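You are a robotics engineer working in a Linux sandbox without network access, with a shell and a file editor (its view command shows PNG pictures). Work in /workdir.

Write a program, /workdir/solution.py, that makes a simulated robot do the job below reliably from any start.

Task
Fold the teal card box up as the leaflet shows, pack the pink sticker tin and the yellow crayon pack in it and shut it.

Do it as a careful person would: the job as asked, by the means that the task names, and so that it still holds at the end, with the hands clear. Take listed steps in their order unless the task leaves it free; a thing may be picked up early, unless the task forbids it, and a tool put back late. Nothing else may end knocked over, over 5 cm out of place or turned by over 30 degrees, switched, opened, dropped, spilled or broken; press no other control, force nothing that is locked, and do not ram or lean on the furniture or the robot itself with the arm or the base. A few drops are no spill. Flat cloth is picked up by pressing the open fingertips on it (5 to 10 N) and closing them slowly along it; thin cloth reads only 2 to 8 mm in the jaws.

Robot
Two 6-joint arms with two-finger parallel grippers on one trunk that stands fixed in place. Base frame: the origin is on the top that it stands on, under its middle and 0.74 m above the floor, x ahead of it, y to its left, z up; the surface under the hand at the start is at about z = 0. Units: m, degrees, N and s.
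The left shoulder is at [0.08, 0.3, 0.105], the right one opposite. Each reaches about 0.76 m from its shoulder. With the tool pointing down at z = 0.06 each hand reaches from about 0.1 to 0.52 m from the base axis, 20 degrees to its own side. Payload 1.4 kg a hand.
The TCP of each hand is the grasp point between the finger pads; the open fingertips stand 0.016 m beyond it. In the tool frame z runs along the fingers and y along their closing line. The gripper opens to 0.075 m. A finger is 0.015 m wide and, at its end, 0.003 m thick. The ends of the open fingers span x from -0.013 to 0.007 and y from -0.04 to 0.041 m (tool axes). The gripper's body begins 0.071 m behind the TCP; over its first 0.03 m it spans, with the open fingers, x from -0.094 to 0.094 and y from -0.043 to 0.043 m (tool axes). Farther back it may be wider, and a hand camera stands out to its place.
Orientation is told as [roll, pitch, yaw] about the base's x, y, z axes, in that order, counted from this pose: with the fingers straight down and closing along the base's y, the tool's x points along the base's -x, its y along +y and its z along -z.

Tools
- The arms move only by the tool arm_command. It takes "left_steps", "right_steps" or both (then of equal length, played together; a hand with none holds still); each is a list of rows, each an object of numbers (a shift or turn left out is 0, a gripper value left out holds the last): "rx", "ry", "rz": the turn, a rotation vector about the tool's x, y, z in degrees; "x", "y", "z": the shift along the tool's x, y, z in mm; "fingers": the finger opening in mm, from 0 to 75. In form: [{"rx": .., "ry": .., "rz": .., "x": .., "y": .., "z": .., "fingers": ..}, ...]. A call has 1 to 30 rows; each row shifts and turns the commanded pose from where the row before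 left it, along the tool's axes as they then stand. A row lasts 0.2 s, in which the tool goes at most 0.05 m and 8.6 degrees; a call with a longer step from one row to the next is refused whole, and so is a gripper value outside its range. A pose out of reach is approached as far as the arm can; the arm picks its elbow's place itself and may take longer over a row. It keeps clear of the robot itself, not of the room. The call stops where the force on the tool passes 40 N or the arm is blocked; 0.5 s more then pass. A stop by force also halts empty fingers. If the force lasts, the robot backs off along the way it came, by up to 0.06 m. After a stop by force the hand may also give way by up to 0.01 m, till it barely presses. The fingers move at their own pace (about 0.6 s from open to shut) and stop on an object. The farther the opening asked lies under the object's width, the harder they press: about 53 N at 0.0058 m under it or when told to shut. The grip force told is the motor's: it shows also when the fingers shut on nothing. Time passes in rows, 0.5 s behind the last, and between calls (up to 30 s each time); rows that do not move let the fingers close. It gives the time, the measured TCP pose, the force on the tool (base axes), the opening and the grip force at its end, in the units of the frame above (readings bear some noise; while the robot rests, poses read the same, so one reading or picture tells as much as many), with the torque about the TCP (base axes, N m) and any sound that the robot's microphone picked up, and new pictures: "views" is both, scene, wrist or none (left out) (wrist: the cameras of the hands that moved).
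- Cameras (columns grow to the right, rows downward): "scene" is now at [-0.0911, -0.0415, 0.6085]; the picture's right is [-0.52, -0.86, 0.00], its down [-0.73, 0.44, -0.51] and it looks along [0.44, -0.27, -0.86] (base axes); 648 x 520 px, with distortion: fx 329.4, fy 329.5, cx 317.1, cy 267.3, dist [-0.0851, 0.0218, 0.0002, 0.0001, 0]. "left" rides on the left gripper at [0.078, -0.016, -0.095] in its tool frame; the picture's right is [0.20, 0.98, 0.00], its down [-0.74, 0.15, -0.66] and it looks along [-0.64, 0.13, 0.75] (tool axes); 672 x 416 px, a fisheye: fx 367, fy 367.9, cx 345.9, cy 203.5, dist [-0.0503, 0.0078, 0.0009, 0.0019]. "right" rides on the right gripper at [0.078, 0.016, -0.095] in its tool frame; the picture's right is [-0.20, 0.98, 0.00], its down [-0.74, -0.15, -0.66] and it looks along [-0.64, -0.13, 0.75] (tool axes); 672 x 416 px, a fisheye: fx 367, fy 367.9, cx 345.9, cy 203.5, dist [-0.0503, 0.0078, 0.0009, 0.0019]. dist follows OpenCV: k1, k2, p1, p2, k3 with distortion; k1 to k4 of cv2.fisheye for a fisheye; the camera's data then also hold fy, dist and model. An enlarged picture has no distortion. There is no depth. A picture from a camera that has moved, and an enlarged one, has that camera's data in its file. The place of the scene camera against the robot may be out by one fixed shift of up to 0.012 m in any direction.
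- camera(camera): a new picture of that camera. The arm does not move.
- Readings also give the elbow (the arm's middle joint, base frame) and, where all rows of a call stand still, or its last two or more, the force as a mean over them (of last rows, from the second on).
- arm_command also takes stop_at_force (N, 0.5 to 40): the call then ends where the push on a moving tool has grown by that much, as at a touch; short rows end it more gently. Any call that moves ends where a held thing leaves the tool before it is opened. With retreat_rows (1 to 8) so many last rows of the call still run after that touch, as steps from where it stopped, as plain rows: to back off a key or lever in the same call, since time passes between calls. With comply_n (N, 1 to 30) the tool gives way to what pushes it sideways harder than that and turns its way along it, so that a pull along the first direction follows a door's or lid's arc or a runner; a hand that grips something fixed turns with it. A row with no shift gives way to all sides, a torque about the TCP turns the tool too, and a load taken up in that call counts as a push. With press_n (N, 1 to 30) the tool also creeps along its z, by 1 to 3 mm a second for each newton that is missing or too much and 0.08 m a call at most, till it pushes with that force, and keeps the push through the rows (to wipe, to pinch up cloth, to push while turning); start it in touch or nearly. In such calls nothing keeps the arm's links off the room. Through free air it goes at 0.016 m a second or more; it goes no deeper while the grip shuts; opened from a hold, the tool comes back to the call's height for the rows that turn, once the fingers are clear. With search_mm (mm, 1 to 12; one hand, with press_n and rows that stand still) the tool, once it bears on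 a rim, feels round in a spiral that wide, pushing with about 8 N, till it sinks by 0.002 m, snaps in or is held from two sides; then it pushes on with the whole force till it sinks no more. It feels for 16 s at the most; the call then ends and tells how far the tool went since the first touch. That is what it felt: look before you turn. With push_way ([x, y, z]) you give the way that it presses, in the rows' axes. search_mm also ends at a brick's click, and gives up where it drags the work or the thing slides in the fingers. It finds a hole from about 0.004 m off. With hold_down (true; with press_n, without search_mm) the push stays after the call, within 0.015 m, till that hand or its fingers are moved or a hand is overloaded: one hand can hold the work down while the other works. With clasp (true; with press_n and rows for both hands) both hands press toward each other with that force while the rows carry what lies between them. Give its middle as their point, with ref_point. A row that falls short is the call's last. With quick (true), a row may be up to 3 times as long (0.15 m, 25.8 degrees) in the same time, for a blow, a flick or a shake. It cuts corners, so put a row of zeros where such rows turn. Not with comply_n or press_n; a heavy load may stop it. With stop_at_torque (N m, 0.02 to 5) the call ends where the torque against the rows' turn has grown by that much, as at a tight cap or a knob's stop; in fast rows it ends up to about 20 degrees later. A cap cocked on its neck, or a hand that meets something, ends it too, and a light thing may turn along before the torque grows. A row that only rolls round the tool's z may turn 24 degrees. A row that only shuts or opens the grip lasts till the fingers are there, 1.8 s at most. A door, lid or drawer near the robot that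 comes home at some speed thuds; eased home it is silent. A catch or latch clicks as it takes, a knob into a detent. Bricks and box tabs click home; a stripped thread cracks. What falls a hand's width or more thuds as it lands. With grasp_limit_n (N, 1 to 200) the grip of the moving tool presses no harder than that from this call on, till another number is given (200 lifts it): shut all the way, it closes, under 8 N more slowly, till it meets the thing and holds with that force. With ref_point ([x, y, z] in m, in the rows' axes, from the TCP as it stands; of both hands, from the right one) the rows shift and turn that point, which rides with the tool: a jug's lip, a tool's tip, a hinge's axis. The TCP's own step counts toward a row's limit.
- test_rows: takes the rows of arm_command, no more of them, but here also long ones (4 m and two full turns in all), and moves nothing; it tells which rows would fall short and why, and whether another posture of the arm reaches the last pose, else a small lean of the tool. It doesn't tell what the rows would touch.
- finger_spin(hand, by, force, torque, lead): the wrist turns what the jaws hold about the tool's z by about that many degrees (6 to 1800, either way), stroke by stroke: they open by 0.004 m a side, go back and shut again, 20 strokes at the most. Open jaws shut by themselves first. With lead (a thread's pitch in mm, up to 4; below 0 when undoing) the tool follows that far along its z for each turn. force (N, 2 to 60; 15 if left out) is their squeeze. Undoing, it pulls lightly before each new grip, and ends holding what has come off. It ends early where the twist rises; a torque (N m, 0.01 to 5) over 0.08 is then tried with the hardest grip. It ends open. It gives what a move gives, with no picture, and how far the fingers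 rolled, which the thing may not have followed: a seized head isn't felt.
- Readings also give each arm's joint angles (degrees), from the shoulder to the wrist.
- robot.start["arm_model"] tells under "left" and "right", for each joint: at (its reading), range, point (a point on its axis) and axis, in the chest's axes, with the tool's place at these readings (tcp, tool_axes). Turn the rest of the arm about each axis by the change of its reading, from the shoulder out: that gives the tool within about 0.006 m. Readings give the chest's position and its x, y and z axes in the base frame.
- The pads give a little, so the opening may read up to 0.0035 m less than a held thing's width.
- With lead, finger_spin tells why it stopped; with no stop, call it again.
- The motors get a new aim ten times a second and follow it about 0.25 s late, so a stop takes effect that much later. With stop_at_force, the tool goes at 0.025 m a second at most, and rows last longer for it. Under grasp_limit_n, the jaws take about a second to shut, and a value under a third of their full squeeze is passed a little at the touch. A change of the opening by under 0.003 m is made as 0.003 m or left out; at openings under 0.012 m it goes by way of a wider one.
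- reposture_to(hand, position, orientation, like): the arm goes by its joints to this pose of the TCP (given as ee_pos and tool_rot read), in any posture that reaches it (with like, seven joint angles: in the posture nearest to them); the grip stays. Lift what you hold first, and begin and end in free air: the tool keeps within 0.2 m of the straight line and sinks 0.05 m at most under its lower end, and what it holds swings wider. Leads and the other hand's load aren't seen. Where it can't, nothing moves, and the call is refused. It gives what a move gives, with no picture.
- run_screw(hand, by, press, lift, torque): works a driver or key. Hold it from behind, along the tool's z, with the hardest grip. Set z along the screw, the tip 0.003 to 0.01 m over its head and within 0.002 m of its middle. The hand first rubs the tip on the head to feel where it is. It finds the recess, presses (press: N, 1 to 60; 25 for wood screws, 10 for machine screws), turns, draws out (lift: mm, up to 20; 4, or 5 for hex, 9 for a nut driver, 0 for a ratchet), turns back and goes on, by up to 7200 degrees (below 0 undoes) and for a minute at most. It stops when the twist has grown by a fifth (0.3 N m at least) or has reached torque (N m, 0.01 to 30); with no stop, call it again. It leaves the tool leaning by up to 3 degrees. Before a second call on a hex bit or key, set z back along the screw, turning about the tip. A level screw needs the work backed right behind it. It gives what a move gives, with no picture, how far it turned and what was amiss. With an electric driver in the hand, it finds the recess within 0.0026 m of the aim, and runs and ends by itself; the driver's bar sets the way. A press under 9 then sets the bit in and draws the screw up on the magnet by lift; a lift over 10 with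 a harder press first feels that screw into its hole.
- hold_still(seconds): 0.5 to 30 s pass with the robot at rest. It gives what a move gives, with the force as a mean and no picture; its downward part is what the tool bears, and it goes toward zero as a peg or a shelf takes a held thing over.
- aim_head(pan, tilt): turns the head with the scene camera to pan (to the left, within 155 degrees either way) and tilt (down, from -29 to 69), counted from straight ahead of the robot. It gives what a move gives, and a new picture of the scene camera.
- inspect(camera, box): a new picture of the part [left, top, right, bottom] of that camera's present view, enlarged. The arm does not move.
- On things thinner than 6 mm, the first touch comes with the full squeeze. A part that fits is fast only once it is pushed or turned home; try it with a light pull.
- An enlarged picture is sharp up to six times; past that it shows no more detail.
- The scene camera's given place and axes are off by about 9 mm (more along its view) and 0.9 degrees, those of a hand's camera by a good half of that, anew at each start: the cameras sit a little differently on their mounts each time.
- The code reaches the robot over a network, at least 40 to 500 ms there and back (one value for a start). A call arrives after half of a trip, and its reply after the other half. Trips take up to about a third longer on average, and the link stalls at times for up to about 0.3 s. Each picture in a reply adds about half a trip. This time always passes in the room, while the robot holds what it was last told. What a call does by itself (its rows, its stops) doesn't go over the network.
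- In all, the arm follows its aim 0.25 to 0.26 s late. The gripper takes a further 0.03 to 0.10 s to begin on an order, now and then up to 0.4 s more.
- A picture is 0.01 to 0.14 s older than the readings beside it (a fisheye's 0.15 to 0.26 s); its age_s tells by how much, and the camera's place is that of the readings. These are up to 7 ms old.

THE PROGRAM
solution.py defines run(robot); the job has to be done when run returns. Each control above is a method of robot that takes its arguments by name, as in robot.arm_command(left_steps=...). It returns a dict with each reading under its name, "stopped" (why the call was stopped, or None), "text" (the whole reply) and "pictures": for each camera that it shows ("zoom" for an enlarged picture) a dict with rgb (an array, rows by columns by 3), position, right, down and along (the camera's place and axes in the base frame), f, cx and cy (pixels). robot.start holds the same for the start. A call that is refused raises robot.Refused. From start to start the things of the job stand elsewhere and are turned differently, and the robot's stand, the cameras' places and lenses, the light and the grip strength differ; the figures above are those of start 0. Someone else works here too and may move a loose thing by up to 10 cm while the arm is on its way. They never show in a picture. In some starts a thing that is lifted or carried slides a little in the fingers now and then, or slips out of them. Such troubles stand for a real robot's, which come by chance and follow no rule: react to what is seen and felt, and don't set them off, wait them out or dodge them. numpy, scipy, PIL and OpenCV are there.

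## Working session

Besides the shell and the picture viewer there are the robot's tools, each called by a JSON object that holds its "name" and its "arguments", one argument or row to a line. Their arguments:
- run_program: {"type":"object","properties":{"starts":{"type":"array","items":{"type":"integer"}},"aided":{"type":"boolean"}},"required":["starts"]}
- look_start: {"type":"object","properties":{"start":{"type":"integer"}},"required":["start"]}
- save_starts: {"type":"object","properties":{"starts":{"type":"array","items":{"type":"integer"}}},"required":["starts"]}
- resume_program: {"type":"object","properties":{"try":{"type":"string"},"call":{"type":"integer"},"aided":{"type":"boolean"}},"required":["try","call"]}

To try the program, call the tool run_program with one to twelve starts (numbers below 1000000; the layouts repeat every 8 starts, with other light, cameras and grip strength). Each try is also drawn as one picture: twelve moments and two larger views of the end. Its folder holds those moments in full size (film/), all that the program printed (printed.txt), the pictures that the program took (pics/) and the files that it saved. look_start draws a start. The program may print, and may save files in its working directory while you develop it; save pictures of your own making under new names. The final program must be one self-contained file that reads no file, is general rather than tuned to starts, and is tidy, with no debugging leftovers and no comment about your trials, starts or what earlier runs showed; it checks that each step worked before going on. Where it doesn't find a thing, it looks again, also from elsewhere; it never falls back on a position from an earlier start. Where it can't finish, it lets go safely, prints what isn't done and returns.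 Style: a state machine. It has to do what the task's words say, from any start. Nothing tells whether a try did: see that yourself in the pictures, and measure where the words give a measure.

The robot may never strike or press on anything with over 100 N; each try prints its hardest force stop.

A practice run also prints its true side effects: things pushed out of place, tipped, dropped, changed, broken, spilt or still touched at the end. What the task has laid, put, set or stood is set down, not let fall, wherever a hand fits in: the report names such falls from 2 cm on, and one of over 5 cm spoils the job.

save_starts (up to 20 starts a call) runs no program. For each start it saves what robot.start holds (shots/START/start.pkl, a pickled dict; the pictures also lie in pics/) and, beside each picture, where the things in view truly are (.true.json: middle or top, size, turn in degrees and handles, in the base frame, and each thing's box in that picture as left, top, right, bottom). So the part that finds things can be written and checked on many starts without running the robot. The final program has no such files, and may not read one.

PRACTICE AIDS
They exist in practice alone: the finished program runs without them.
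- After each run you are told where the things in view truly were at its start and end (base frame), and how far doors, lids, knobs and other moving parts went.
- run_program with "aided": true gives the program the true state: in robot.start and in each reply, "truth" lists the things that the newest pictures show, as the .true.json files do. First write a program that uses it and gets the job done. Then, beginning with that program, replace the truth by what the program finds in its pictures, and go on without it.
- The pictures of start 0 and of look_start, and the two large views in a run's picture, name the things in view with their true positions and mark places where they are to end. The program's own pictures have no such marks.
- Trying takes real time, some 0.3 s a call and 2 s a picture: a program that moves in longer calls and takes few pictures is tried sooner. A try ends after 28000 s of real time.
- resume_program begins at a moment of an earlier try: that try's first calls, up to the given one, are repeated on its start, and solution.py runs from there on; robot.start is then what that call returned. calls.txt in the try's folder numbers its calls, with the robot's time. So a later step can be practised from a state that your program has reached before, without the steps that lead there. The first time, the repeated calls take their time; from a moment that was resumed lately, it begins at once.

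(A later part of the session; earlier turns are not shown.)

```bash
cd /workdir; cat src/c_sight.py
```

```text
# ---------------------------------------------------------------- pictures

TEAL_LEVEL, BLUR, FACING = 0.15, 0.8, 9.0


def disc(size):
    return cv2.getStructuringElement(cv2.MORPH_ELLIPSE, (size, size))


class View:
    """A picture and its camera, whose pose has the picture's right, its down and the line of sight as axes."""

    def __init__(self, picture):
        self.pose = shift(*np.array(picture["position"]) * 1000)
        self.pose[:3, :3] = Rotation.from_matrix(np.c_[picture["right"], picture["down"], picture["along"]]).as_matrix()
        self.focal = np.array([picture["f"], picture.get("fy", picture["f"])])
        self.centre = np.array([picture["cx"], picture["cy"]])
        self.lens, self.fisheye = picture.get("dist", np.zeros(5)), picture.get("model") == "fisheye"
        self.colours = cv2.GaussianBlur(picture["rgb"].astype(np.float32), (0, 0), 0.8)
        self.size = np.array(self.colours.shape[1::-1])
        red, cool = self.colours[..., 0], self.colours[..., 1:].min(-1)
        self.teal = (cool - red) / (cool + red + 12)
        self.light = self.colours.mean(-1)
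        bright = np.percentile(self.light, 85)
        dark = (self.light < 0.42 * bright) & (self.teal < TEAL_LEVEL)
        self.dark = cv2.morphologyEx(dark.astype(np.uint8), cv2.MORPH_OPEN, disc(7)) > 0
        self.blind, self.leaflet = self.dark.copy(), np.zeros_like(self.dark)

    def hide(self, centres, radii):
        """Disregard what lies behind these balls."""
        mask = self.blind.astype(np.uint8)
        for centre, radius in zip(centres, radii):
            way = centre - self.pose[:3, 3]
            if unit(way) @ self.pose[:3, 2] > 0.2 and np.linalg.norm(way) > 1.3 * radius:
                aside = unit(cross(way, self.pose[:3, 0]))
                turns = np.linspace(0, 2 * np.pi, 12)[:, None]
                ring = centre + radius * (aside * np.cos(turns) + cross(unit(way), aside) * np.sin(turns))
                cv2.fillPoly(mask, [self.pixels(ring).astype(np.int32)], 1)
        self.blind = mask > 0

    def covered(self, points):
        """The mask of the hull of those points that lie before the camera."""
        points, mask = points[unit(points - self.pose[:3, 3]) @ self.pose[:3, 2] > 0.2], np.zeros(self.blind.shape, np.uint8)
        return (cv2.fillPoly(mask, [cv2.convexHull(self.pixels(points).astype(np.int32))], 1) if len(points) else mask) > 0

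    def evidence(self, mask, unknown=False):
        """A function of points: 1 where the mask holds, -1 where it doesn't, 0 where that can't be seen."""
        layer = cv2.GaussianBlur(np.where(mask, 1, np.where(self.blind, 0, -1)).astype(np.float32) * ~np.asarray(unknown), (0, 0), 1.5)
        return lambda points: self.sample(layer, self.pixels(points))

    def pixels(self, points, pose=None):
        x, y, z = np.moveaxis(carry(inverse(self.pose if pose is None else pose), points), -1, 0)
        radius, k = np.hypot(x, y) + 1e-9, self.lens
        angle = np.minimum(np.arctan2(radius, z), 1.4 if self.fisheye else 1.15)
        r = angle if self.fisheye else np.tan(angle)
        r = r * np.polyval([k[3], k[2], k[1], k[0], 1] if self.fisheye else [k[4], k[1], k[0], 1], r * r)
        return np.stack([x, y], -1) * (r / radius)[..., None] * self.focal + self.centre

    def rays(self, pixels):
        """Directions in the base frame."""
        flat = (np.asarray(pixels, float) - self.centre) / self.focal
        angles = np.linspace(0, 1.4 if self.fisheye else 1.15, 500)
        table = self.pixels(np.c_[np.sin(angles), 0 * angles, np.cos(angles)], np.eye(4))[:, 0]
        angle = np.interp(np.linalg.norm(flat, axis=-1), (table - self.centre[0]) / self.focal[0], angles)[..., None]
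        return np.concatenate([unit(flat) * np.sin(angle), np.cos(angle)], -1) @ self.pose[:3, :3].T

    def on_level(self, pixels, height=0.0):
        rays = self.rays(pixels)
        return self.pose[:3, 3] + rays * ((height - self.pose[2, 3]) / np.minimum(rays[..., 2:], -1e-3))

    def shows(self, pixels, margin=2):
        return ((pixels >= margin) & (pixels <= self.size - 1 - margin)).all(-1)

    def sample(self, layer, pixels, outside=False):
        column, row = np.moveaxis(np.clip(np.rint(pixels), 0, self.size - 1).astype(int), -1, 0)
        return np.where(self.shows(pixels), layer[row, column], outside)

    def border(self, score, level):
        """Points where the score falls through the level, and the directions in which it does; none beside the robot."""
        slope = np.stack([cv2.Sobel(cv2.GaussianBlur(score, (0, 0), 1.0), cv2.CV_32F, *order) for order in ((1, 0), (0, 1))], -1)
        points = []
        for step in (1, 0), (0, 1):
            here, there = score[:-1, :-1] - level, score[step[1]:, step[0]:][:self.size[1] - 1, :self.size[0] - 1] - level
            row, column = np.nonzero((here * there < 0) & (np.abs(slope[:-1, :-1, step[1]]) >= np.abs(slope[:-1, :-1, step[0]])))
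            points.append(np.c_[column, row] + np.outer(here[row, column] / (here - there)[row, column], step))
        points = np.vstack(points)
        column, row = np.rint(points).astype(int).T
        outward = -unit(slope[row, column])
        kept = ~self.beside_dark(points, outward)
        return points[kept], outward[kept]

    def beside_dark(self, pixels, outward):
        return self.sample(self.dark, pixels + 3 * outward, True) & self.sample(self.dark, pixels + 12 * outward, True)

    def card_border(self):
        points, outward = self.border(self.teal, TEAL_LEVEL)
        points = points + BLUR * outward
        return points, cKDTree(np.c_[points, FACING * outward])

    def nearest(self, pixels, outward):
        """For each point of a foreseen rim, the nearest point of the card's border that faces the same way, and how far off."""
        points, tree = self.card_border
        if not len(points):
            return pixels, np.full(len(pixels), 99.0)
        found = points[tree.query(np.c_[pixels, FACING * outward])[1]]
        distance = np.linalg.norm(found - pixels, axis=-1)
        return found, distance


# ---------------------------------------------------------------- the box in a picture

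def along_outline(outline, spacing):
    """Points along an outline and the outward normals there."""
    points, normals = [], []
    for a, b in zip(outline, np.roll(outline, -1, 0)):
        count, normal = int(np.linalg.norm(b - a) / spacing), unit(np.array([b[1] - a[1], a[0] - b[0]]))
        points += [a + (b - a) * (i + 0.5) / count for i in range(count)]
        normals += [normal * np.sign(cv2.contourArea(outline.astype(np.float32), True))] * count
    return np.array(points), np.array(normals)


def half_planes(outline):
    hull = ConvexHull(outline).equations
    return np.vstack([hull, np.tile(hull[0], (8 - len(hull), 1))])


NAMES = list(PANELS)
RIMS = [along_outline(OUTLINE[name], 4.5) for name in NAMES]
RIM_PANEL = np.repeat(np.arange(len(NAMES)), [len(points) for points, _ in RIMS])
RIM_POINT, RIM_NORMAL = (np.vstack(part) for part in zip(*RIMS))
SLOTS = [(way * x, -74.6, CARD) for x in range(34, 68, 4) for way in (1, -1)]
HALF_PLANES = np.array([half_planes(OUTLINE[name]) for name in NAMES])


def panel_frames(box):
    return np.array(list(box.frames().values()))


def on_panels(frames, panels, local):
    return np.einsum("nij,nj->ni", frames[panels, :3, :3], local) + frames[panels, :3, 3]


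def first_hit(frames, eye, points, own):
    """How far behind each point its line of sight first meets a panel other than its own."""
    local_eye = np.einsum("pji,pj->pi", frames[:, :3, :3], eye - frames[:, :3, 3])
    way = (points - eye) @ frames[:, :3, :3]
    part = (np.sign(local_eye[:, 2:]) * CARD / 2 - local_eye[:, 2:]) / (way[..., 2] + 1e-9)
    met = local_eye[:, None, :2] + part[..., None] * way[..., :2]
    inside = ((met @ HALF_PLANES[..., :2].swapaxes(1, 2) + HALF_PLANES[:, None, :, 2]).max(-1) < 0) & (part > 0)
    inside[own, np.arange(len(points))] = False
    return (np.where(inside, part, np.inf).min(0) - 1) * np.linalg.norm(points - eye, axis=-1)


def is_cut():
    """Which rim points lie on a cut edge, not on a crease."""
    frames = panel_frames(Box(np.eye(4)))
    beyond = on_panels(frames, RIM_PANEL, np.c_[RIM_POINT + 1.6 * RIM_NORMAL, np.zeros(len(RIM_POINT))])
    return np.isinf(first_hit(frames, 1e5 * UP, beyond, RIM_PANEL))


RIM_IS_CUT = is_cut()


class Rim:
    """The points of the box's rim at which this view should pass from teal to something else.

    A cut edge shows the card's pale core, so it gives two such lines where there is card behind it.
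    """

    def __init__(self, view, box, pose=None, among=NAMES):
        pose = view.pose if pose is None else pose
        frames, eye = panel_frames(box), pose[:3, 3]
        chosen = np.isin(RIM_PANEL, [NAMES.index(name) for name in among])
        panels, normals = RIM_PANEL[chosen], RIM_NORMAL[chosen]
        face = np.sign(dot(eye - frames[:, :3, 3], frames[:, :3, 2]))[panels]
        local = np.c_[RIM_POINT[chosen], face * CARD / 2]
        points = on_panels(frames, panels, local)
        out = on_panels(frames, panels, local + np.c_[normals, 0 * face]) - points
        sight, grain = unit(eye - points), np.linalg.norm(eye - points, axis=-1) / view.focal[0]
        along = cross(out, frames[panels, :3, 2])
        across = unit(cross(sight, along))
        across *= np.sign(dot(across, out))[:, None]
        core = np.maximum(-CARD * face * dot(across, frames[panels, :3, 2]), 0)
        deeper, inside, beyond = (first_hit(frames, eye, points + across * aside[:, None], panels)
                                  for aside in (-6 * grain, -2 * grain, core + 2.5 * grain))
        core_shows = RIM_IS_CUT[chosen] & (core > 1.6 * grain) & (beyond > 2.5) & (inside > -1.5)
        near = (core_shows | np.isinf(beyond)) & (inside > -1.5) & ((dot(across, out) > 0.13) | (np.isfinite(inside) & np.isfinite(deeper)))
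        far = core_shows & np.isfinite(beyond)
        pixels = view.pixels(points, pose)
        tangent = view.pixels(points + along, pose) - pixels
        outward = unit(tangent[:, ::-1] * [1, -1])
        outward *= np.sign(dot(outward, view.pixels(points + across, pose) - pixels))[:, None]
        long_enough = np.linalg.norm(tangent, axis=-1) * grain > 0.25
        near, far = near & long_enough, far & long_enough
        panels, local, outward = np.r_[panels[near], panels[far]], np.r_[local[near], local[far] * [1, 1, -1]], np.r_[outward[near], -outward[far]]
        pixels = view.pixels(on_panels(frames, panels, local), pose)
        slots = view.pixels(carry(box.place, SLOTS), pose)
        on_slot = np.linalg.norm(pixels[:, None] - slots, axis=-1).min(1) * grain.mean() < 5
        on_drawing = view.sample(view.leaflet, pixels) & (view.sample(view.teal, pixels + 4 * outward) > TEAL_LEVEL)
        kept = view.shows(pixels, 5) & ~(view.sample(view.blind, pixels - 4 * outward) | view.beside_dark(pixels, outward) | on_slot | on_drawing)
        self.panels, self.local, self.pixels, self.outward = panels[kept], local[kept], pixels[kept], outward[kept]
        self.found, self.distance = view.nearest(self.pixels, self.outward)

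    def share(self, names=NAMES, within=2.5):
        """How many of these panels' points are in view, and which share of them is borne out."""
        mine = np.isin(self.panels, [NAMES.index(name) for name in names])
        return mine.sum(), (self.distance[mine] < within).sum() / max(mine.sum(), 1)


def least_squares(errors, values, spreads, rounds=3):
    """Values that make errors(values) small, with the given spreads about zero; and their covariance."""
    prior = np.diag(1 / np.asarray(spreads, float) ** 2)
    for _ in range(rounds):
        now = errors(values)
        slopes = np.stack([errors(values + 0.01 * step) - now for step in np.eye(len(values))], 1) / 0.01
        weighted = slopes.T / (1 + (now / 1.5) ** 2)
        covariance = np.linalg.inv(weighted @ slopes + prior)
        values = values - covariance @ (weighted @ now + prior @ values)
    return values, covariance


def align(view, model, spreads, reaches, among=NAMES):
    """Fit the values of model(values) -> (box, camera pose) to the picture, looking ever less far for each rim point."""
    values = np.zeros(len(spreads))
    for reach in reaches:
        rim = Rim(view, *model(values), among)
        near = rim.distance < reach

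        def errors(trial):
            box, pose = model(trial)
            pixels = view.pixels(on_panels(panel_frames(box), rim.panels[near], rim.local[near]), pose)
            return dot(pixels - rim.found[near], rim.outward[near]) / max(0.25 * reach, 1.0)

        values, covariance = least_squares(errors, values, spreads, 2)
    return values, covariance, Rim(view, *model(values))


# ---------------------------------------------------------------- finding things

def best_place(evidence, points, weights, middle, reach, step):
    """The place within reach of middle (x, y, yaw) at which the weighted points agree best with the evidence,
    and that agreement, from -1 to 1."""
    middle, reach, step = (np.array(values, float) for values in (middle, reach, step))
    for _ in range(4):
        xs, ys, yaws = (m + s * np.arange(-(r // s), r // s + 1) for m, r, s in zip(middle, reach, step))
        grid = np.array([(x, y, 0) for x in xs for y in ys])
        scores = np.array([evidence(carry(spin("z", yaw), points) + grid[:, None]) @ weights for yaw in yaws])
        turn, spot = np.unravel_index(scores.argmax(), scores.shape)
        middle, reach, step = np.r_[grid[spot, :2], yaws[turn]], np.minimum(reach, 1.3 * step), step / 2.5
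    return planar(*middle), scores.max() / np.abs(weights).sum()


NEAR, FAR = (24, 16, 11, 8, 6, 4, 3), (60, 45, 30, 20, 14, 10, 7, 5, 4, 3)


class Fit:
    """The box and the camera's pose, fitted to a picture. Each spread tells how far a value may stray; 0 holds it."""

    def __init__(self, view, box, place=0, camera=(0, 0), folds=None, reaches=NEAR):
        folds = folds or {}
        spreads = np.r_[place, place, 0.4 * place, np.repeat(camera, 3), list(folds.values())]

        def model(free):
            values = np.zeros(len(spreads))
            values[spreads > 0] = free
            angles = {name: box.folds[name] + change for name, change in zip(folds, values[9:])}
            return box.changed(box.place @ planar(*values[:3]), angles), view.pose @ twist(values[3:9])

        free, covariance, self.rim = align(view, model, spreads[spreads > 0], reaches)
        self.box, self.pose = model(free)
        self.doubts = dict(zip(folds, np.sqrt(np.diag(covariance))[len(free) - len(folds):]))
        self.count, self.share = self.rim.share()

    def merit(self):
        return self.count * (self.share - 0.4)


def place_box(view, box, reach, step=(15, 15, 6)):
    """The box at the place near its own where most of its card falls on teal."""
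    inset = np.vstack([on_panels(panel_frames(box.changed(HOME)), RIM_PANEL, np.c_[RIM_POINT - depth * RIM_NORMAL, 0 * RIM_PANEL])
                       [RIM_IS_CUT][start::8] for start, depth in ((0, 5), (4, 22))])
    evidence = view.evidence(cv2.morphologyEx((view.teal > 0.2).astype(np.uint8), cv2.MORPH_CLOSE, disc(5)) > 0)
    return box.changed(best_place(evidence, inset, np.ones(len(inset)), unplanar(box.place), reach, step)[0])


def find_blank(view):
    """The flat blank, wherever it lies, and the camera's pose that goes with it."""
    return max((Fit(view, place_box(view, Box(planar(220, 0, yaw)), (150, 330, 24)), 30, (1.0, 12)) for yaw in range(0, 360, 45)),
               key=Fit.merit)


def family(name):
    """A panel and those that hang on it."""
    return [name] + [member for child in NAMES if PANELS[child][0] == name for member in family(child)]


def bent(name, angle):
    """Creases' angles that turn a panel so far; the narrow wall top takes its part of the inner wall's turn."""
    if name != "inner wall":
        return {name: angle}
    top = np.interp(angle, [0, 30, 107, 180], [0, 3, 35, 90])
    return {"wall top": top, name: angle - top}


def scan_fold(view, box, name, inertia):
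    """The box with this crease at the angle that the picture bears out best; inertia: the cost of a degree's change."""
    def merit(trial):
        rim = Rim(view, trial, among=family(name))
        mine = rim.panels == NAMES.index(name)
        fitting = np.clip(1.6 - rim.distance / 3, 0, 1) - 0.45
        unforeseen = abs(sum(trial.folds.values()) - sum(box.folds.values()))
        return fitting[mine].sum() + np.maximum(fitting[~mine], 0).sum() * 0.7 - inertia * unforeseen

    angles = np.arange(-66 if name.endswith("ear") else -6, 184 if name == "inner wall" else 122, 2.5)
    return max([box] + [box.changed(folds=bent(name, angle)) for angle in angles], key=merit)


CREASES = [name for name in NAMES if name != "base"]


def raised(box):
    return [name for name in CREASES if abs(box.folds[name]) > 4]


def follow(view, box, moved, loose, place=0, camera=(0, 0), reaches=NEAR):
    """Fit the box to a picture; the moved creases are sought anew, and so are the loose ones that don't agree with it."""
    fit = Fit(view, box, place, camera, reaches=reaches)
    given, doubted = view.pose, set(moved)
    for _ in range(2):
        box, view.pose = fit.box, fit.pose
        for name in loose:
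            count, share = Rim(view, box, among=[name]).share(within=3.5)
            if name != "wall top" and (name in moved or count > 5 and share < 0.6):
                box = scan_fold(view, box, name, 0.03 if name in doubted else 0.07)
                doubted |= set(bent(name, 0))
        moved, spreads = (), dict.fromkeys(raised(box), 2.0) | dict.fromkeys(doubted, 8.0)
        fit = Fit(view, box, place, camera, {name: spreads[name] for name in loose if name in spreads}, (7, 5, 4, 3))
    view.pose = given
    return fit


SHEET = shift(0, -96, 0) @ spin("x", -26)
SHEET_CORNERS = carry(SHEET, [(u, 0, w) for u in (-215, 215) for w in (0, 300)])
SHEET_RIM = carry(SHEET, [(u, 0, w) for u in range(-180, 181, 30) for w in (10, 130, 260)])
DRAWINGS = [(u, w) for u in (-147, -50, 48, 151) for w in (142, 230)] + [(u + aside, 52) for u in (-100, 101) for aside in (-22, 22)]
MARGINS = ([(u, w) for u in (-200, -98, 0, 100, 202) for w in (120, 185, 280)] + [(u, 52) for u in (-185, -25, 0, 35, 170)]
           + [(u, w) for u in (-147, -50, 48, 151) for w in (98, 187)])
LOW_DRAWINGS = ([(-151, 59), (-111, 91), (-48, 67), (-49, 45), (-86, 17), (-150, 43)], [(64, 16), (138, 16), (138, 84), (64, 84)])


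def find_leaflet(view, box):
    """The leaflet's place, by its drawings, or None."""
    evidence = view.evidence(view.teal > table_tint(view, box) + 0.13, view.covered(np.vstack(list(box.corners().values()))))
    spots = [(u, w + up) for u, w in DRAWINGS for up in (-12, 12)] + MARGINS
    weights = np.repeat([1.0, -0.7], [2 * len(DRAWINGS), len(MARGINS)])
    place, score = best_place(evidence, carry(SHEET, np.insert(spots, 1, 0, 1)), weights, (480, 0, -90), (200, 450, 60), (18, 18, 6))
    if score < 0.4:
        return None
    rim, outward = map(np.vstack, zip(*(along_outline(np.array(drawing, float), 8) for drawing in LOW_DRAWINGS)))
    spots, weights = np.vstack([spots, rim - 3 * outward, rim + 3 * outward]), np.r_[weights, np.repeat([0.5, -0.5], len(rim))]
    return best_place(evidence, carry(SHEET, np.insert(spots, 1, 0, 1)), weights, unplanar(place), (18, 18, 6), (3, 3, 1))[0]


def table_tint(view, box):
    """The teal score of the table top beside the box."""
    pixels = view.pixels(carry(box.place, [(u, v, 0) for u in (-165, 165) for v in range(-200, 340, 10)]))
    tints = view.sample(view.teal, pixels)[~view.sample(view.blind, pixels, True)]
    return np.percentile(tints, 35) if len(tints) else -0.08


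TABLE = np.array([360.0, 645.0])


def find_table(views, box, leaflet):
    """The table's middle, with x pointing to the wall behind the leaflet; it is warmer in colour than walls and floor."""
    tint, span = table_tint(views[0], box), np.arange(-1600, 1600, 8)
    cells = np.stack(np.meshgrid(span, span, [0], indexing="ij"), -1)[:, :, 0]
    seen = sum(view.evidence(np.abs(cv2.GaussianBlur(view.teal, (0, 0), 1.5) - tint) < 0.028,
                             view.blind | view.covered(carry(leaflet, SHEET_CORNERS)) | (view.teal > 0.1))(cells) for view in views)
    rim, outward = along_outline(np.array(mirrored([TABLE * [1, -1], TABLE])), 40)
    aside = np.array([-60, -20, 20, 60])
    spots = np.insert((rim + aside[:, None, None] * outward).reshape(-1, 2), 2, 0, 1)
    return best_place(lambda points: seen[tuple(np.moveaxis(np.searchsorted(span[:-1], points[..., :2] - 4), -1, 0))], spots,
                      np.repeat(-np.sign(aside), len(rim)), (300, 0, unplanar(leaflet)[2] + 90), (240, 540, 32), (30, 30, 4))[0]


ITEMS = {"pink sticker tin": np.array([85.0, 54.0, 17.0]), "yellow crayon pack": np.array([100.0, 50.0, 16.0])}


def find_item(view, name, floor=0.0):
    """The place of the item, by its colour and outline, and by how many mm the outline misses; None if it is not in view."""
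    red, green, blue = np.moveaxis(view.colours / (view.colours.sum(-1, keepdims=True) + 30), -1, 0)
    own = (red + blue - 2 * green > 0.06) & (red > green) if name.startswith("pink") else (red + green - 2 * blue > 0.24) & (red > green - 0.02)
    size, found = ITEMS[name], []
    top = along_outline(np.array(mirrored([(size[0] / 2, -size[1] / 2), size[:2] / 2])), 2)[0]
    body = np.vstack([np.c_[top, np.full(len(top), floor + z)] for z in (0, size[2])])
    ways = np.array([(np.cos(turn), np.sin(turn)) for turn in np.radians(np.arange(0, 360, 10))]).T
    own = cv2.morphologyEx(cv2.morphologyEx(own.astype(np.uint8), cv2.MORPH_CLOSE, disc(5)), cv2.MORPH_OPEN, disc(5))
    for blob in cv2.findContours(own, cv2.RETR_EXTERNAL, cv2.CHAIN_APPROX_NONE)[0]:
        outline = view.on_level(blob[:, 0], floor + size[2])
        (x, y), (length, width), yaw = cv2.minAreaRect(outline[:, :2].astype(np.float32))
        if not 0.3 < length * width / (size[0] * size[1]) < 2.2 or math.hypot(x, y) > 780 or x < -80:
            continue
        guess, extent = planar(x, y, yaw + 90 * (width > length)), (blob[:, 0] @ ways).max(0) + 0.5

        def errors(values):
            return (view.pixels(carry(guess @ planar(*values), body)) @ ways).max(0) - extent

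        values = least_squares(errors, np.zeros(3), [20, 20, 15], 8)[0]
        grain = np.linalg.norm(outline[0] - view.pose[:3, 3]) / view.focal[0]
        found.append((guess @ planar(*values), np.sqrt(np.mean(errors(values) ** 2)) * grain))
    return min(found, key=lambda fit: fit[1], default=None)


# ---------------------------------------------------------------- the eyes

FINGERTIPS = np.array([[5.0, -39.0, TIP], [5.0, 39.0, TIP]])


def find_fingertips(views, mount):
    """Pixels of the open fingers' tips: whatever passes behind them, they stay dark in all of the views."""
    light, tips = np.max([view.colours[..., 1] / np.percentile(view.light, 85) for view in views], 0), []
    for column, row in views[0].pixels(FINGERTIPS, mount).astype(int):
        patch = cv2.resize(light[row - 45:row + 60, column - 45:column + 45], None, fx=4, fy=4, interpolation=cv2.INTER_CUBIC)
        level = np.percentile(patch[-80:], 12) * 0.5 + np.percentile(patch[:80], 3) * 0.5
        _, labels, sizes, _ = cv2.connectedComponentsWithStats((patch < level).astype(np.uint8))
        rows, columns = np.nonzero(labels == 1 + sizes[1:, cv2.CC_STAT_AREA].argmax())
        tips.append((np.array([columns[rows < rows.min() + 12].mean(), rows.min()]) - 1.5) / 4 + [column - 45, row - 45])
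    return np.array(tips)


class Eyes:
    """The three cameras, and what has been found out about their mounts and about the arms' readings."""

    def __init__(self, rig):
        self.rig, self.whole, self.head_error, self.leaflet = rig, None, HOME, None
        self.mounts, self.offsets = {}, {hand: np.zeros(6) for hand in HANDS}

    def hide_arms(self, view, own=None):
        for arm in self.rig.arms.values():
            first = HAND_COUNT if arm is own else 0
            view.hide(balls(arm.hand, arm.joints()[None], arm.gap())[0, first:], BALL_RADII[first:] + 3)
        if self.leaflet is not None:
            view.leaflet = view.covered(carry(self.leaflet, SHEET_RIM))
        return view

    def from_head(self, picture):
        view = View(picture)
        view.pose = view.pose @ self.head_error
        return self.hide_arms(view)

    def scene(self, pan=None, tilt=62):
        """The head's whole view; with a pan, after turning it."""
        reply = self.rig.ask("camera", camera="scene") if pan is None else self.rig.ask("aim_head", pan=pan, tilt=tilt)
        self.whole = self.from_head(reply["pictures"]["scene"])
        return self.whole

    def close_up(self, points):
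        """The head's view of these points, enlarged."""
        pixels = self.whole.pixels(points)
        low, high = np.clip(pixels.min(0) - 16, 0, self.whole.size - 60), np.clip(pixels.max(0) + 16, 60, self.whole.size)
        return self.from_head(self.rig.ask("inspect", camera="scene", box=[int(v) for v in (*low, *high)])["pictures"]["zoom"])

    def wrist(self, arm):
        """The hand's view, once it has come to rest."""
        view = View(arm.stay(2, views="wrist")["pictures"][arm.hand])
        view.pose = arm.pose() @ self.mounts.setdefault(arm.hand, inverse(arm.reading()) @ view.pose)
        return self.hide_arms(view, arm)

    def set_mount(self, hand, views):
        """Find the hand's camera against its own open fingertips."""
        mount, tips = self.mounts[hand], find_fingertips(views, self.mounts[hand])

        def errors(values):
            return 2 * (views[0].pixels(FINGERTIPS, mount @ twist(values)) - tips).ravel()

        values = least_squares(errors, np.zeros(6), [0.4, 0.4, 0.4, 6, 6, 6], 8)[0]
        P("mount", hand, values[3:], errors(values))
        if np.abs(errors(values)).max() > 4 or np.abs(values).max() > 18:
            raise Hitch("the fingertips are not seen")
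        self.mounts[hand] = mount @ twist(values)

    def solve(self, shots):
        """Find the joints' offsets from (hand, read joints, camera pose by the head's reckoning); gives the frame that
        puts that reckoning right."""
        def errors(values):
            offsets = dict(zip(HANDS, values[3:].reshape(2, 6)))
            return np.concatenate([untwist(inverse(pose_at(hand, joints + offsets[hand])) @ planar(*values[:3]) @ pose
                                           @ inverse(self.mounts[hand])) / [0.6, 0.6, 0.6, 2, 2, 2] for hand, joints, pose in shots])

        values = np.zeros(15)
        for softness in 12, 4, 1:
            values = least_squares(lambda trial: errors(trial) / softness, values, [15, 15, 1.5] + [2.0] * 12)[0]
        self.offsets = dict(zip(HANDS, values[3:].reshape(2, 6)))
        self.forget()
        self.debug = ("solve", values, "rms", np.sqrt((errors(values).reshape(-1, 6) ** 2).mean(0)) * [0.6, 0.6, 0.6, 2, 2, 2])
        return planar(*values[:3])

    def forget(self):
        """Go back to the offsets that hold best everywhere."""
        for hand in HANDS:
            self.rig.offsets[hand][:] = self.offsets[hand]

    def register(self, arm, box, loose, needed):
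        """Set the arm's offsets to those that hold just here, by how its camera sees the box; gives the box as seen."""
        view = self.wrist(arm)
        fit = Fit(view, box, camera=(0.8, 6), folds={name: 1.5 for name in raised(box) if name in loose}, reaches=FAR[1:])
        if fit.count >= 30 and fit.share < 0.75:
            closer = follow(view, box, (), loose, camera=(0.8, 6), reaches=FAR[1:])
            P("   closer", fit.count, round(fit.share, 2), closer.count, round(closer.share, 2))
            fit = closer if closer.share > 0.85 and closer.merit() > fit.merit() + 15 else fit
        true = fit.pose @ inverse(self.mounts[arm.hand])
        error = true[:3, 3] - arm.pose()[:3, 3]
        if fit.count < 70 or fit.share < 0.8 or np.linalg.norm(error) > 8: P("   register", arm.hand, fit.count, round(fit.share, 2), error)
        if fit.count < 30 and not needed:
            return box
        if fit.count < 30 or fit.share < 0.62 or np.linalg.norm(error) > 22:
            raise Hitch("the box is not where it was seen")
        arm.offsets += joints_for(arm.hand, true) - arm.joints()
        return fit.box
```

```bash
cd /workdir; cat src/d_plan.py
```

```text
# ---------------------------------------------------------------- choosing how to do a stroke

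GOOD_ENOUGH, WORKABLE = 6.0, -12.0
FLIPS = (1, -1)
BEHIND_TIPS = [i for i in range(HAND_COUNT) if i >= FINGER_COUNT or i % len(FINGER_BALLS) > 1]


def worth(clearance):
    return np.interp(clearance, [-100, 0, 6, 20], [-500, -40, 8, 20])


def holds_at(spots, height=CARD, yaws=range(0, 360, 30)):
    """Ways to press shut fingertips on the spots (x, y, cost)."""
    slants = ((14, 0, 0), (0, 0, 1.5), (27, 0, 2.5), (14, 16, 2), (14, -16, 2))
    return [(cost + extra, fingertip(shift(x, y, height) @ spin("z", yaw) @ spin("x", lean) @ spin("y", -tilt), 1))
            for x, y, cost in spots for yaw in yaws for tilt, lean, extra in slants]


def grips_on(box, walls, places=(-40, 0, 40)):
    """Ways to take one of these standing walls between the pads, from above."""
    frames = box.changed(HOME).frames()
    return [(abs(x) * 0.04 + abs(tilt) * 0.15, fingertip(frames[wall] @ shift(x, 32, 0) @ spin("x", -90) @ spin("y", tilt), flip))
            for wall in walls for x in places for tilt in (-25, -12, 0, 12, 25) for flip in FLIPS]


class Hold:
    """A way for the second hand to help. gap: its opening; touched: panels it may meet; span: which of the
    working hand's key poses it is there for."""
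    gap, touched, span = 0.0, (), slice(None)

    def __init__(self, options):
        self.costs, self.poses = map(np.array, zip(*options))

    def weed(self, blocks, working):
        """Drop the options that are in the way of the box or of the working hand, wherever the box lies."""
        holding = hand_balls(self.poses, self.gap, 0)
        clear = (Room(blocks, None).distance(holding) - BALL_RADII[:HAND_COUNT]).min(1)
        apart = np.linalg.norm(holding[:, FINGER_COUNT:, None] - working, axis=-1).min((1, 2))
        kept = np.argsort(self.costs - worth(clear) - 0.1 * np.minimum(apart, 130))[:260]
        self.costs, self.poses = self.costs[kept], self.poses[kept]


class Press(Hold):
    """Hold the box with shut fingertips pressed on its flat parts."""

    def __init__(self, spots, force=18):
        super().__init__(holds_at(spots))
        self.force = force

    def take(self, job, arm, pose):
        arm.travel(shift(z=30) @ pose, job.room(), 0)
        if not self.touched:
            job.register(arm, needed=False)
        arm.move([shift(z=25) @ pose, shift(z=5) @ pose])
        arm.stay(7, press_n=self.force, hold_down=True)
        show(arm, "hold")
        if (arm.pose() - pose)[2, 3] < -11:
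            raise Hitch("the holding hand has missed the box")

    def leave(self, arm):
        arm.rise(25, step=8)


class Clamp(Hold):
    """Hold the box by a side wall, upright, so that the front wall comes to a stop against it."""
    gap, touched = 30.0, ("right side", "left side")

    def __init__(self, box):
        super().__init__(grips_on(box.changed(folds=dict.fromkeys(self.touched, 92)), self.touched, (-45, -20, 0, 20, 45)))

    def take(self, job, arm, pose):
        arm.travel(pose @ shift(z=-45), job.room(), 40)
        job.register(arm)
        arm.move([pose @ shift(z=-40), shift(z=2) @ pose])
        arm.stay(3, 0, grasp_limit_n=200)
        if arm.gap() > 8:
            raise Hitch("the side is not between the pads")
        arm.stay(5, press_n=12, hold_down=True)
        show(arm, "hold")

    def leave(self, arm):
        arm.stay(2, self.gap)
        arm.back_off(50)


class Seat(Hold):
    """Press on the top of the double front wall, which drives its tabs into their slots."""
    touched, span = ("front wall", "wall top", "inner wall"), slice(-1, None)

    def __init__(self):
        super().__init__(holds_at([(x, -76, abs(x) * 0.01) for x in (-75, -50, 50, 75)], 83, (60, 90, 120, 240, 270, 300)))

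    def take(self, job, arm, pose):
        arm.travel(pose, job.room(), 0)
        arm.move([shift(z=-15) @ pose])

    @staticmethod
    def push(arm, force):
        arm.stay(9, press_n=force, hold_down=True)
        show(arm, "pressed")

    def leave(self, arm):
        arm.rise(30, step=8)


class Brace(Press):
    """Hold the box by pressing on the top of its front wall, leaning out of the lid's way."""
    touched, span, force = Seat.touched, slice(5), 12

    def __init__(self):
        Hold.__init__(self, [(abs(x) * 0.04 + abs(tilt) * 0.1 + lean * 0.1 + abs(turn) * 0.05,
                              fingertip(shift(x, -79, 62) @ spin("x", lean) @ spin("y", tilt) @ spin("z", turn), flip))
                             for x in (-40, 0, 40) for lean in (10, 16, 22) for tilt in (-14, 0, 14) for turn in (-45, -22, 0, 22, 45)
                             for flip in FLIPS])


class Stroke:
    """Work on the box by one hand, while the other may help. Poses are in the box's frame.

    ways: (cost, key poses, settings); gap: the fingers' opening; touched: panels that the working hand may meet;
    holds: what the other hand does, in turn; folds: the creases' angles at the stroke's far end; swept: for each
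    key pose, the moving panels that only the fingertips may meet.
    """

    def __init__(self, box, ways, gap, touched, holds=(), folds=None, swept=()):
        self.box, self.gap, self.touched, self.holds, self.folds = box, gap, touched, holds, folds
        self.swept = [Room(blocks, None) for blocks in swept]
        clear = self.clear_of_swept(hand_balls(np.array([way[1] for way in ways]), gap, 0), BEHIND_TIPS)
        ways = sorted(((cost + max(6 - room, 0), *way) for (cost, *way), room in zip(ways, clear) if room > -4), key=lambda way: way[0])
        self.costs, self.poses = np.array([way[0] for way in ways]), np.array([way[1] for way in ways])
        self.settings = [way[2] for way in ways]
        for hold in holds:
            working = hand_balls(self.poses[:2], gap, 0)[:, :, FINGER_COUNT:-3].mean(0).reshape(-1, 3)
            hold.weed(self.in_the_way(hold, box.changed(HOME)), working)

    def clear_of_swept(self, centres, chosen):
        """Least distance of the chosen balls from the moving panels; centres: by way, key pose and ball."""
        return np.min([np.full(len(centres), np.inf)] + [(room.distance(centres[:, i, chosen]) - BALL_RADII[chosen]).min(1)
                                                         for i, room in enumerate(self.swept)], 0)

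    def in_the_way(self, hold, box):
        return (box.blocks(hold.touched) + box.changed(folds=self.folds).blocks(set(PANELS) - set(self.touched) | set(hold.touched))
                + [(box.place @ frame, half) for room in self.swept[hold.span] for frame, half in room.blocks])

    def key_poses(self, place):
        return place @ self.poses

    @staticmethod
    def ranked(room, hand, poses, costs, gap, most):
        """Clearances, indices and joint angles of the reachable ones among the pose lists, the best first."""
        joints = joints_for(hand, poses)
        chosen = np.flatnonzero(room.joint_room(hand, joints).min(1) > 0.5)[:most]
        if not len(chosen):
            return [], [], []
        clear = room.clearance(hand, joints[chosen].reshape(-1, 6), gap, True).reshape(len(chosen), -1).min(1)
        order = np.argsort(costs[chosen] - worth(clear))
        return clear[order], chosen[order], joints[chosen[order]]

    def best(self, place, around, least=-np.inf):
        """(score, working hand, settings, the other hand's poses) with the box at that place; no hand if none beats least."""
        box, best = self.box.changed(place), (least, None, None, None)
        room = around.including(box.blocks(self.touched))
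        for hand in HANDS:
            helps = None
            for clear, index, joints in list(zip(*self.ranked(room, hand, self.key_poses(place), self.costs, self.gap, 100)))[:24]:
                cost, poses = self.costs[index], []
                if worth(clear) - cost <= best[0]:
                    break
                if helps is None:
                    helps = [self.helps(hold, OTHER[hand], box, around) for hold in self.holds]
                if None in helps:
                    break
                working = room.covers(hand, joints, self.gap).astype(np.float32)
                clear = min(clear, self.clear_of_swept(carry(inverse(place), working[None, :, 0]), IS_LINK)[0])
                for hold, (clears, chosen, covers) in zip(self.holds, helps):
                    clears, costs = np.minimum(clears, clear), cost + hold.costs[chosen]
                    for cover in working[hold.span][::-1]:
                        hopeful = worth(clears) - costs > best[0]
                        if hopeful.any():
                            clears[hopeful] = np.minimum(clears[hopeful], arms_apart(covers[hopeful], cover))
                    pick = (worth(clears) - costs).argmax()
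                    clear, cost, poses = clears[pick], costs[pick], poses + [place @ hold.poses[chosen[pick]]]
                if worth(clear) - cost > best[0]:
                    best = (worth(clear) - cost, hand, self.settings[index], poses)
        return best

    def helps(self, hold, hand, box, around):
        """Clearances, indices and covers of the hold's options that this hand can reach, or None."""
        room = around.including(self.in_the_way(hold, box))
        clear, chosen, joints = self.ranked(room, hand, (box.place @ hold.poses)[:, None], hold.costs, hold.gap, 130)
        return (clear, chosen, room.covers(hand, joints[:, 0], hold.gap).astype(np.float32)) if len(chosen) else None
```

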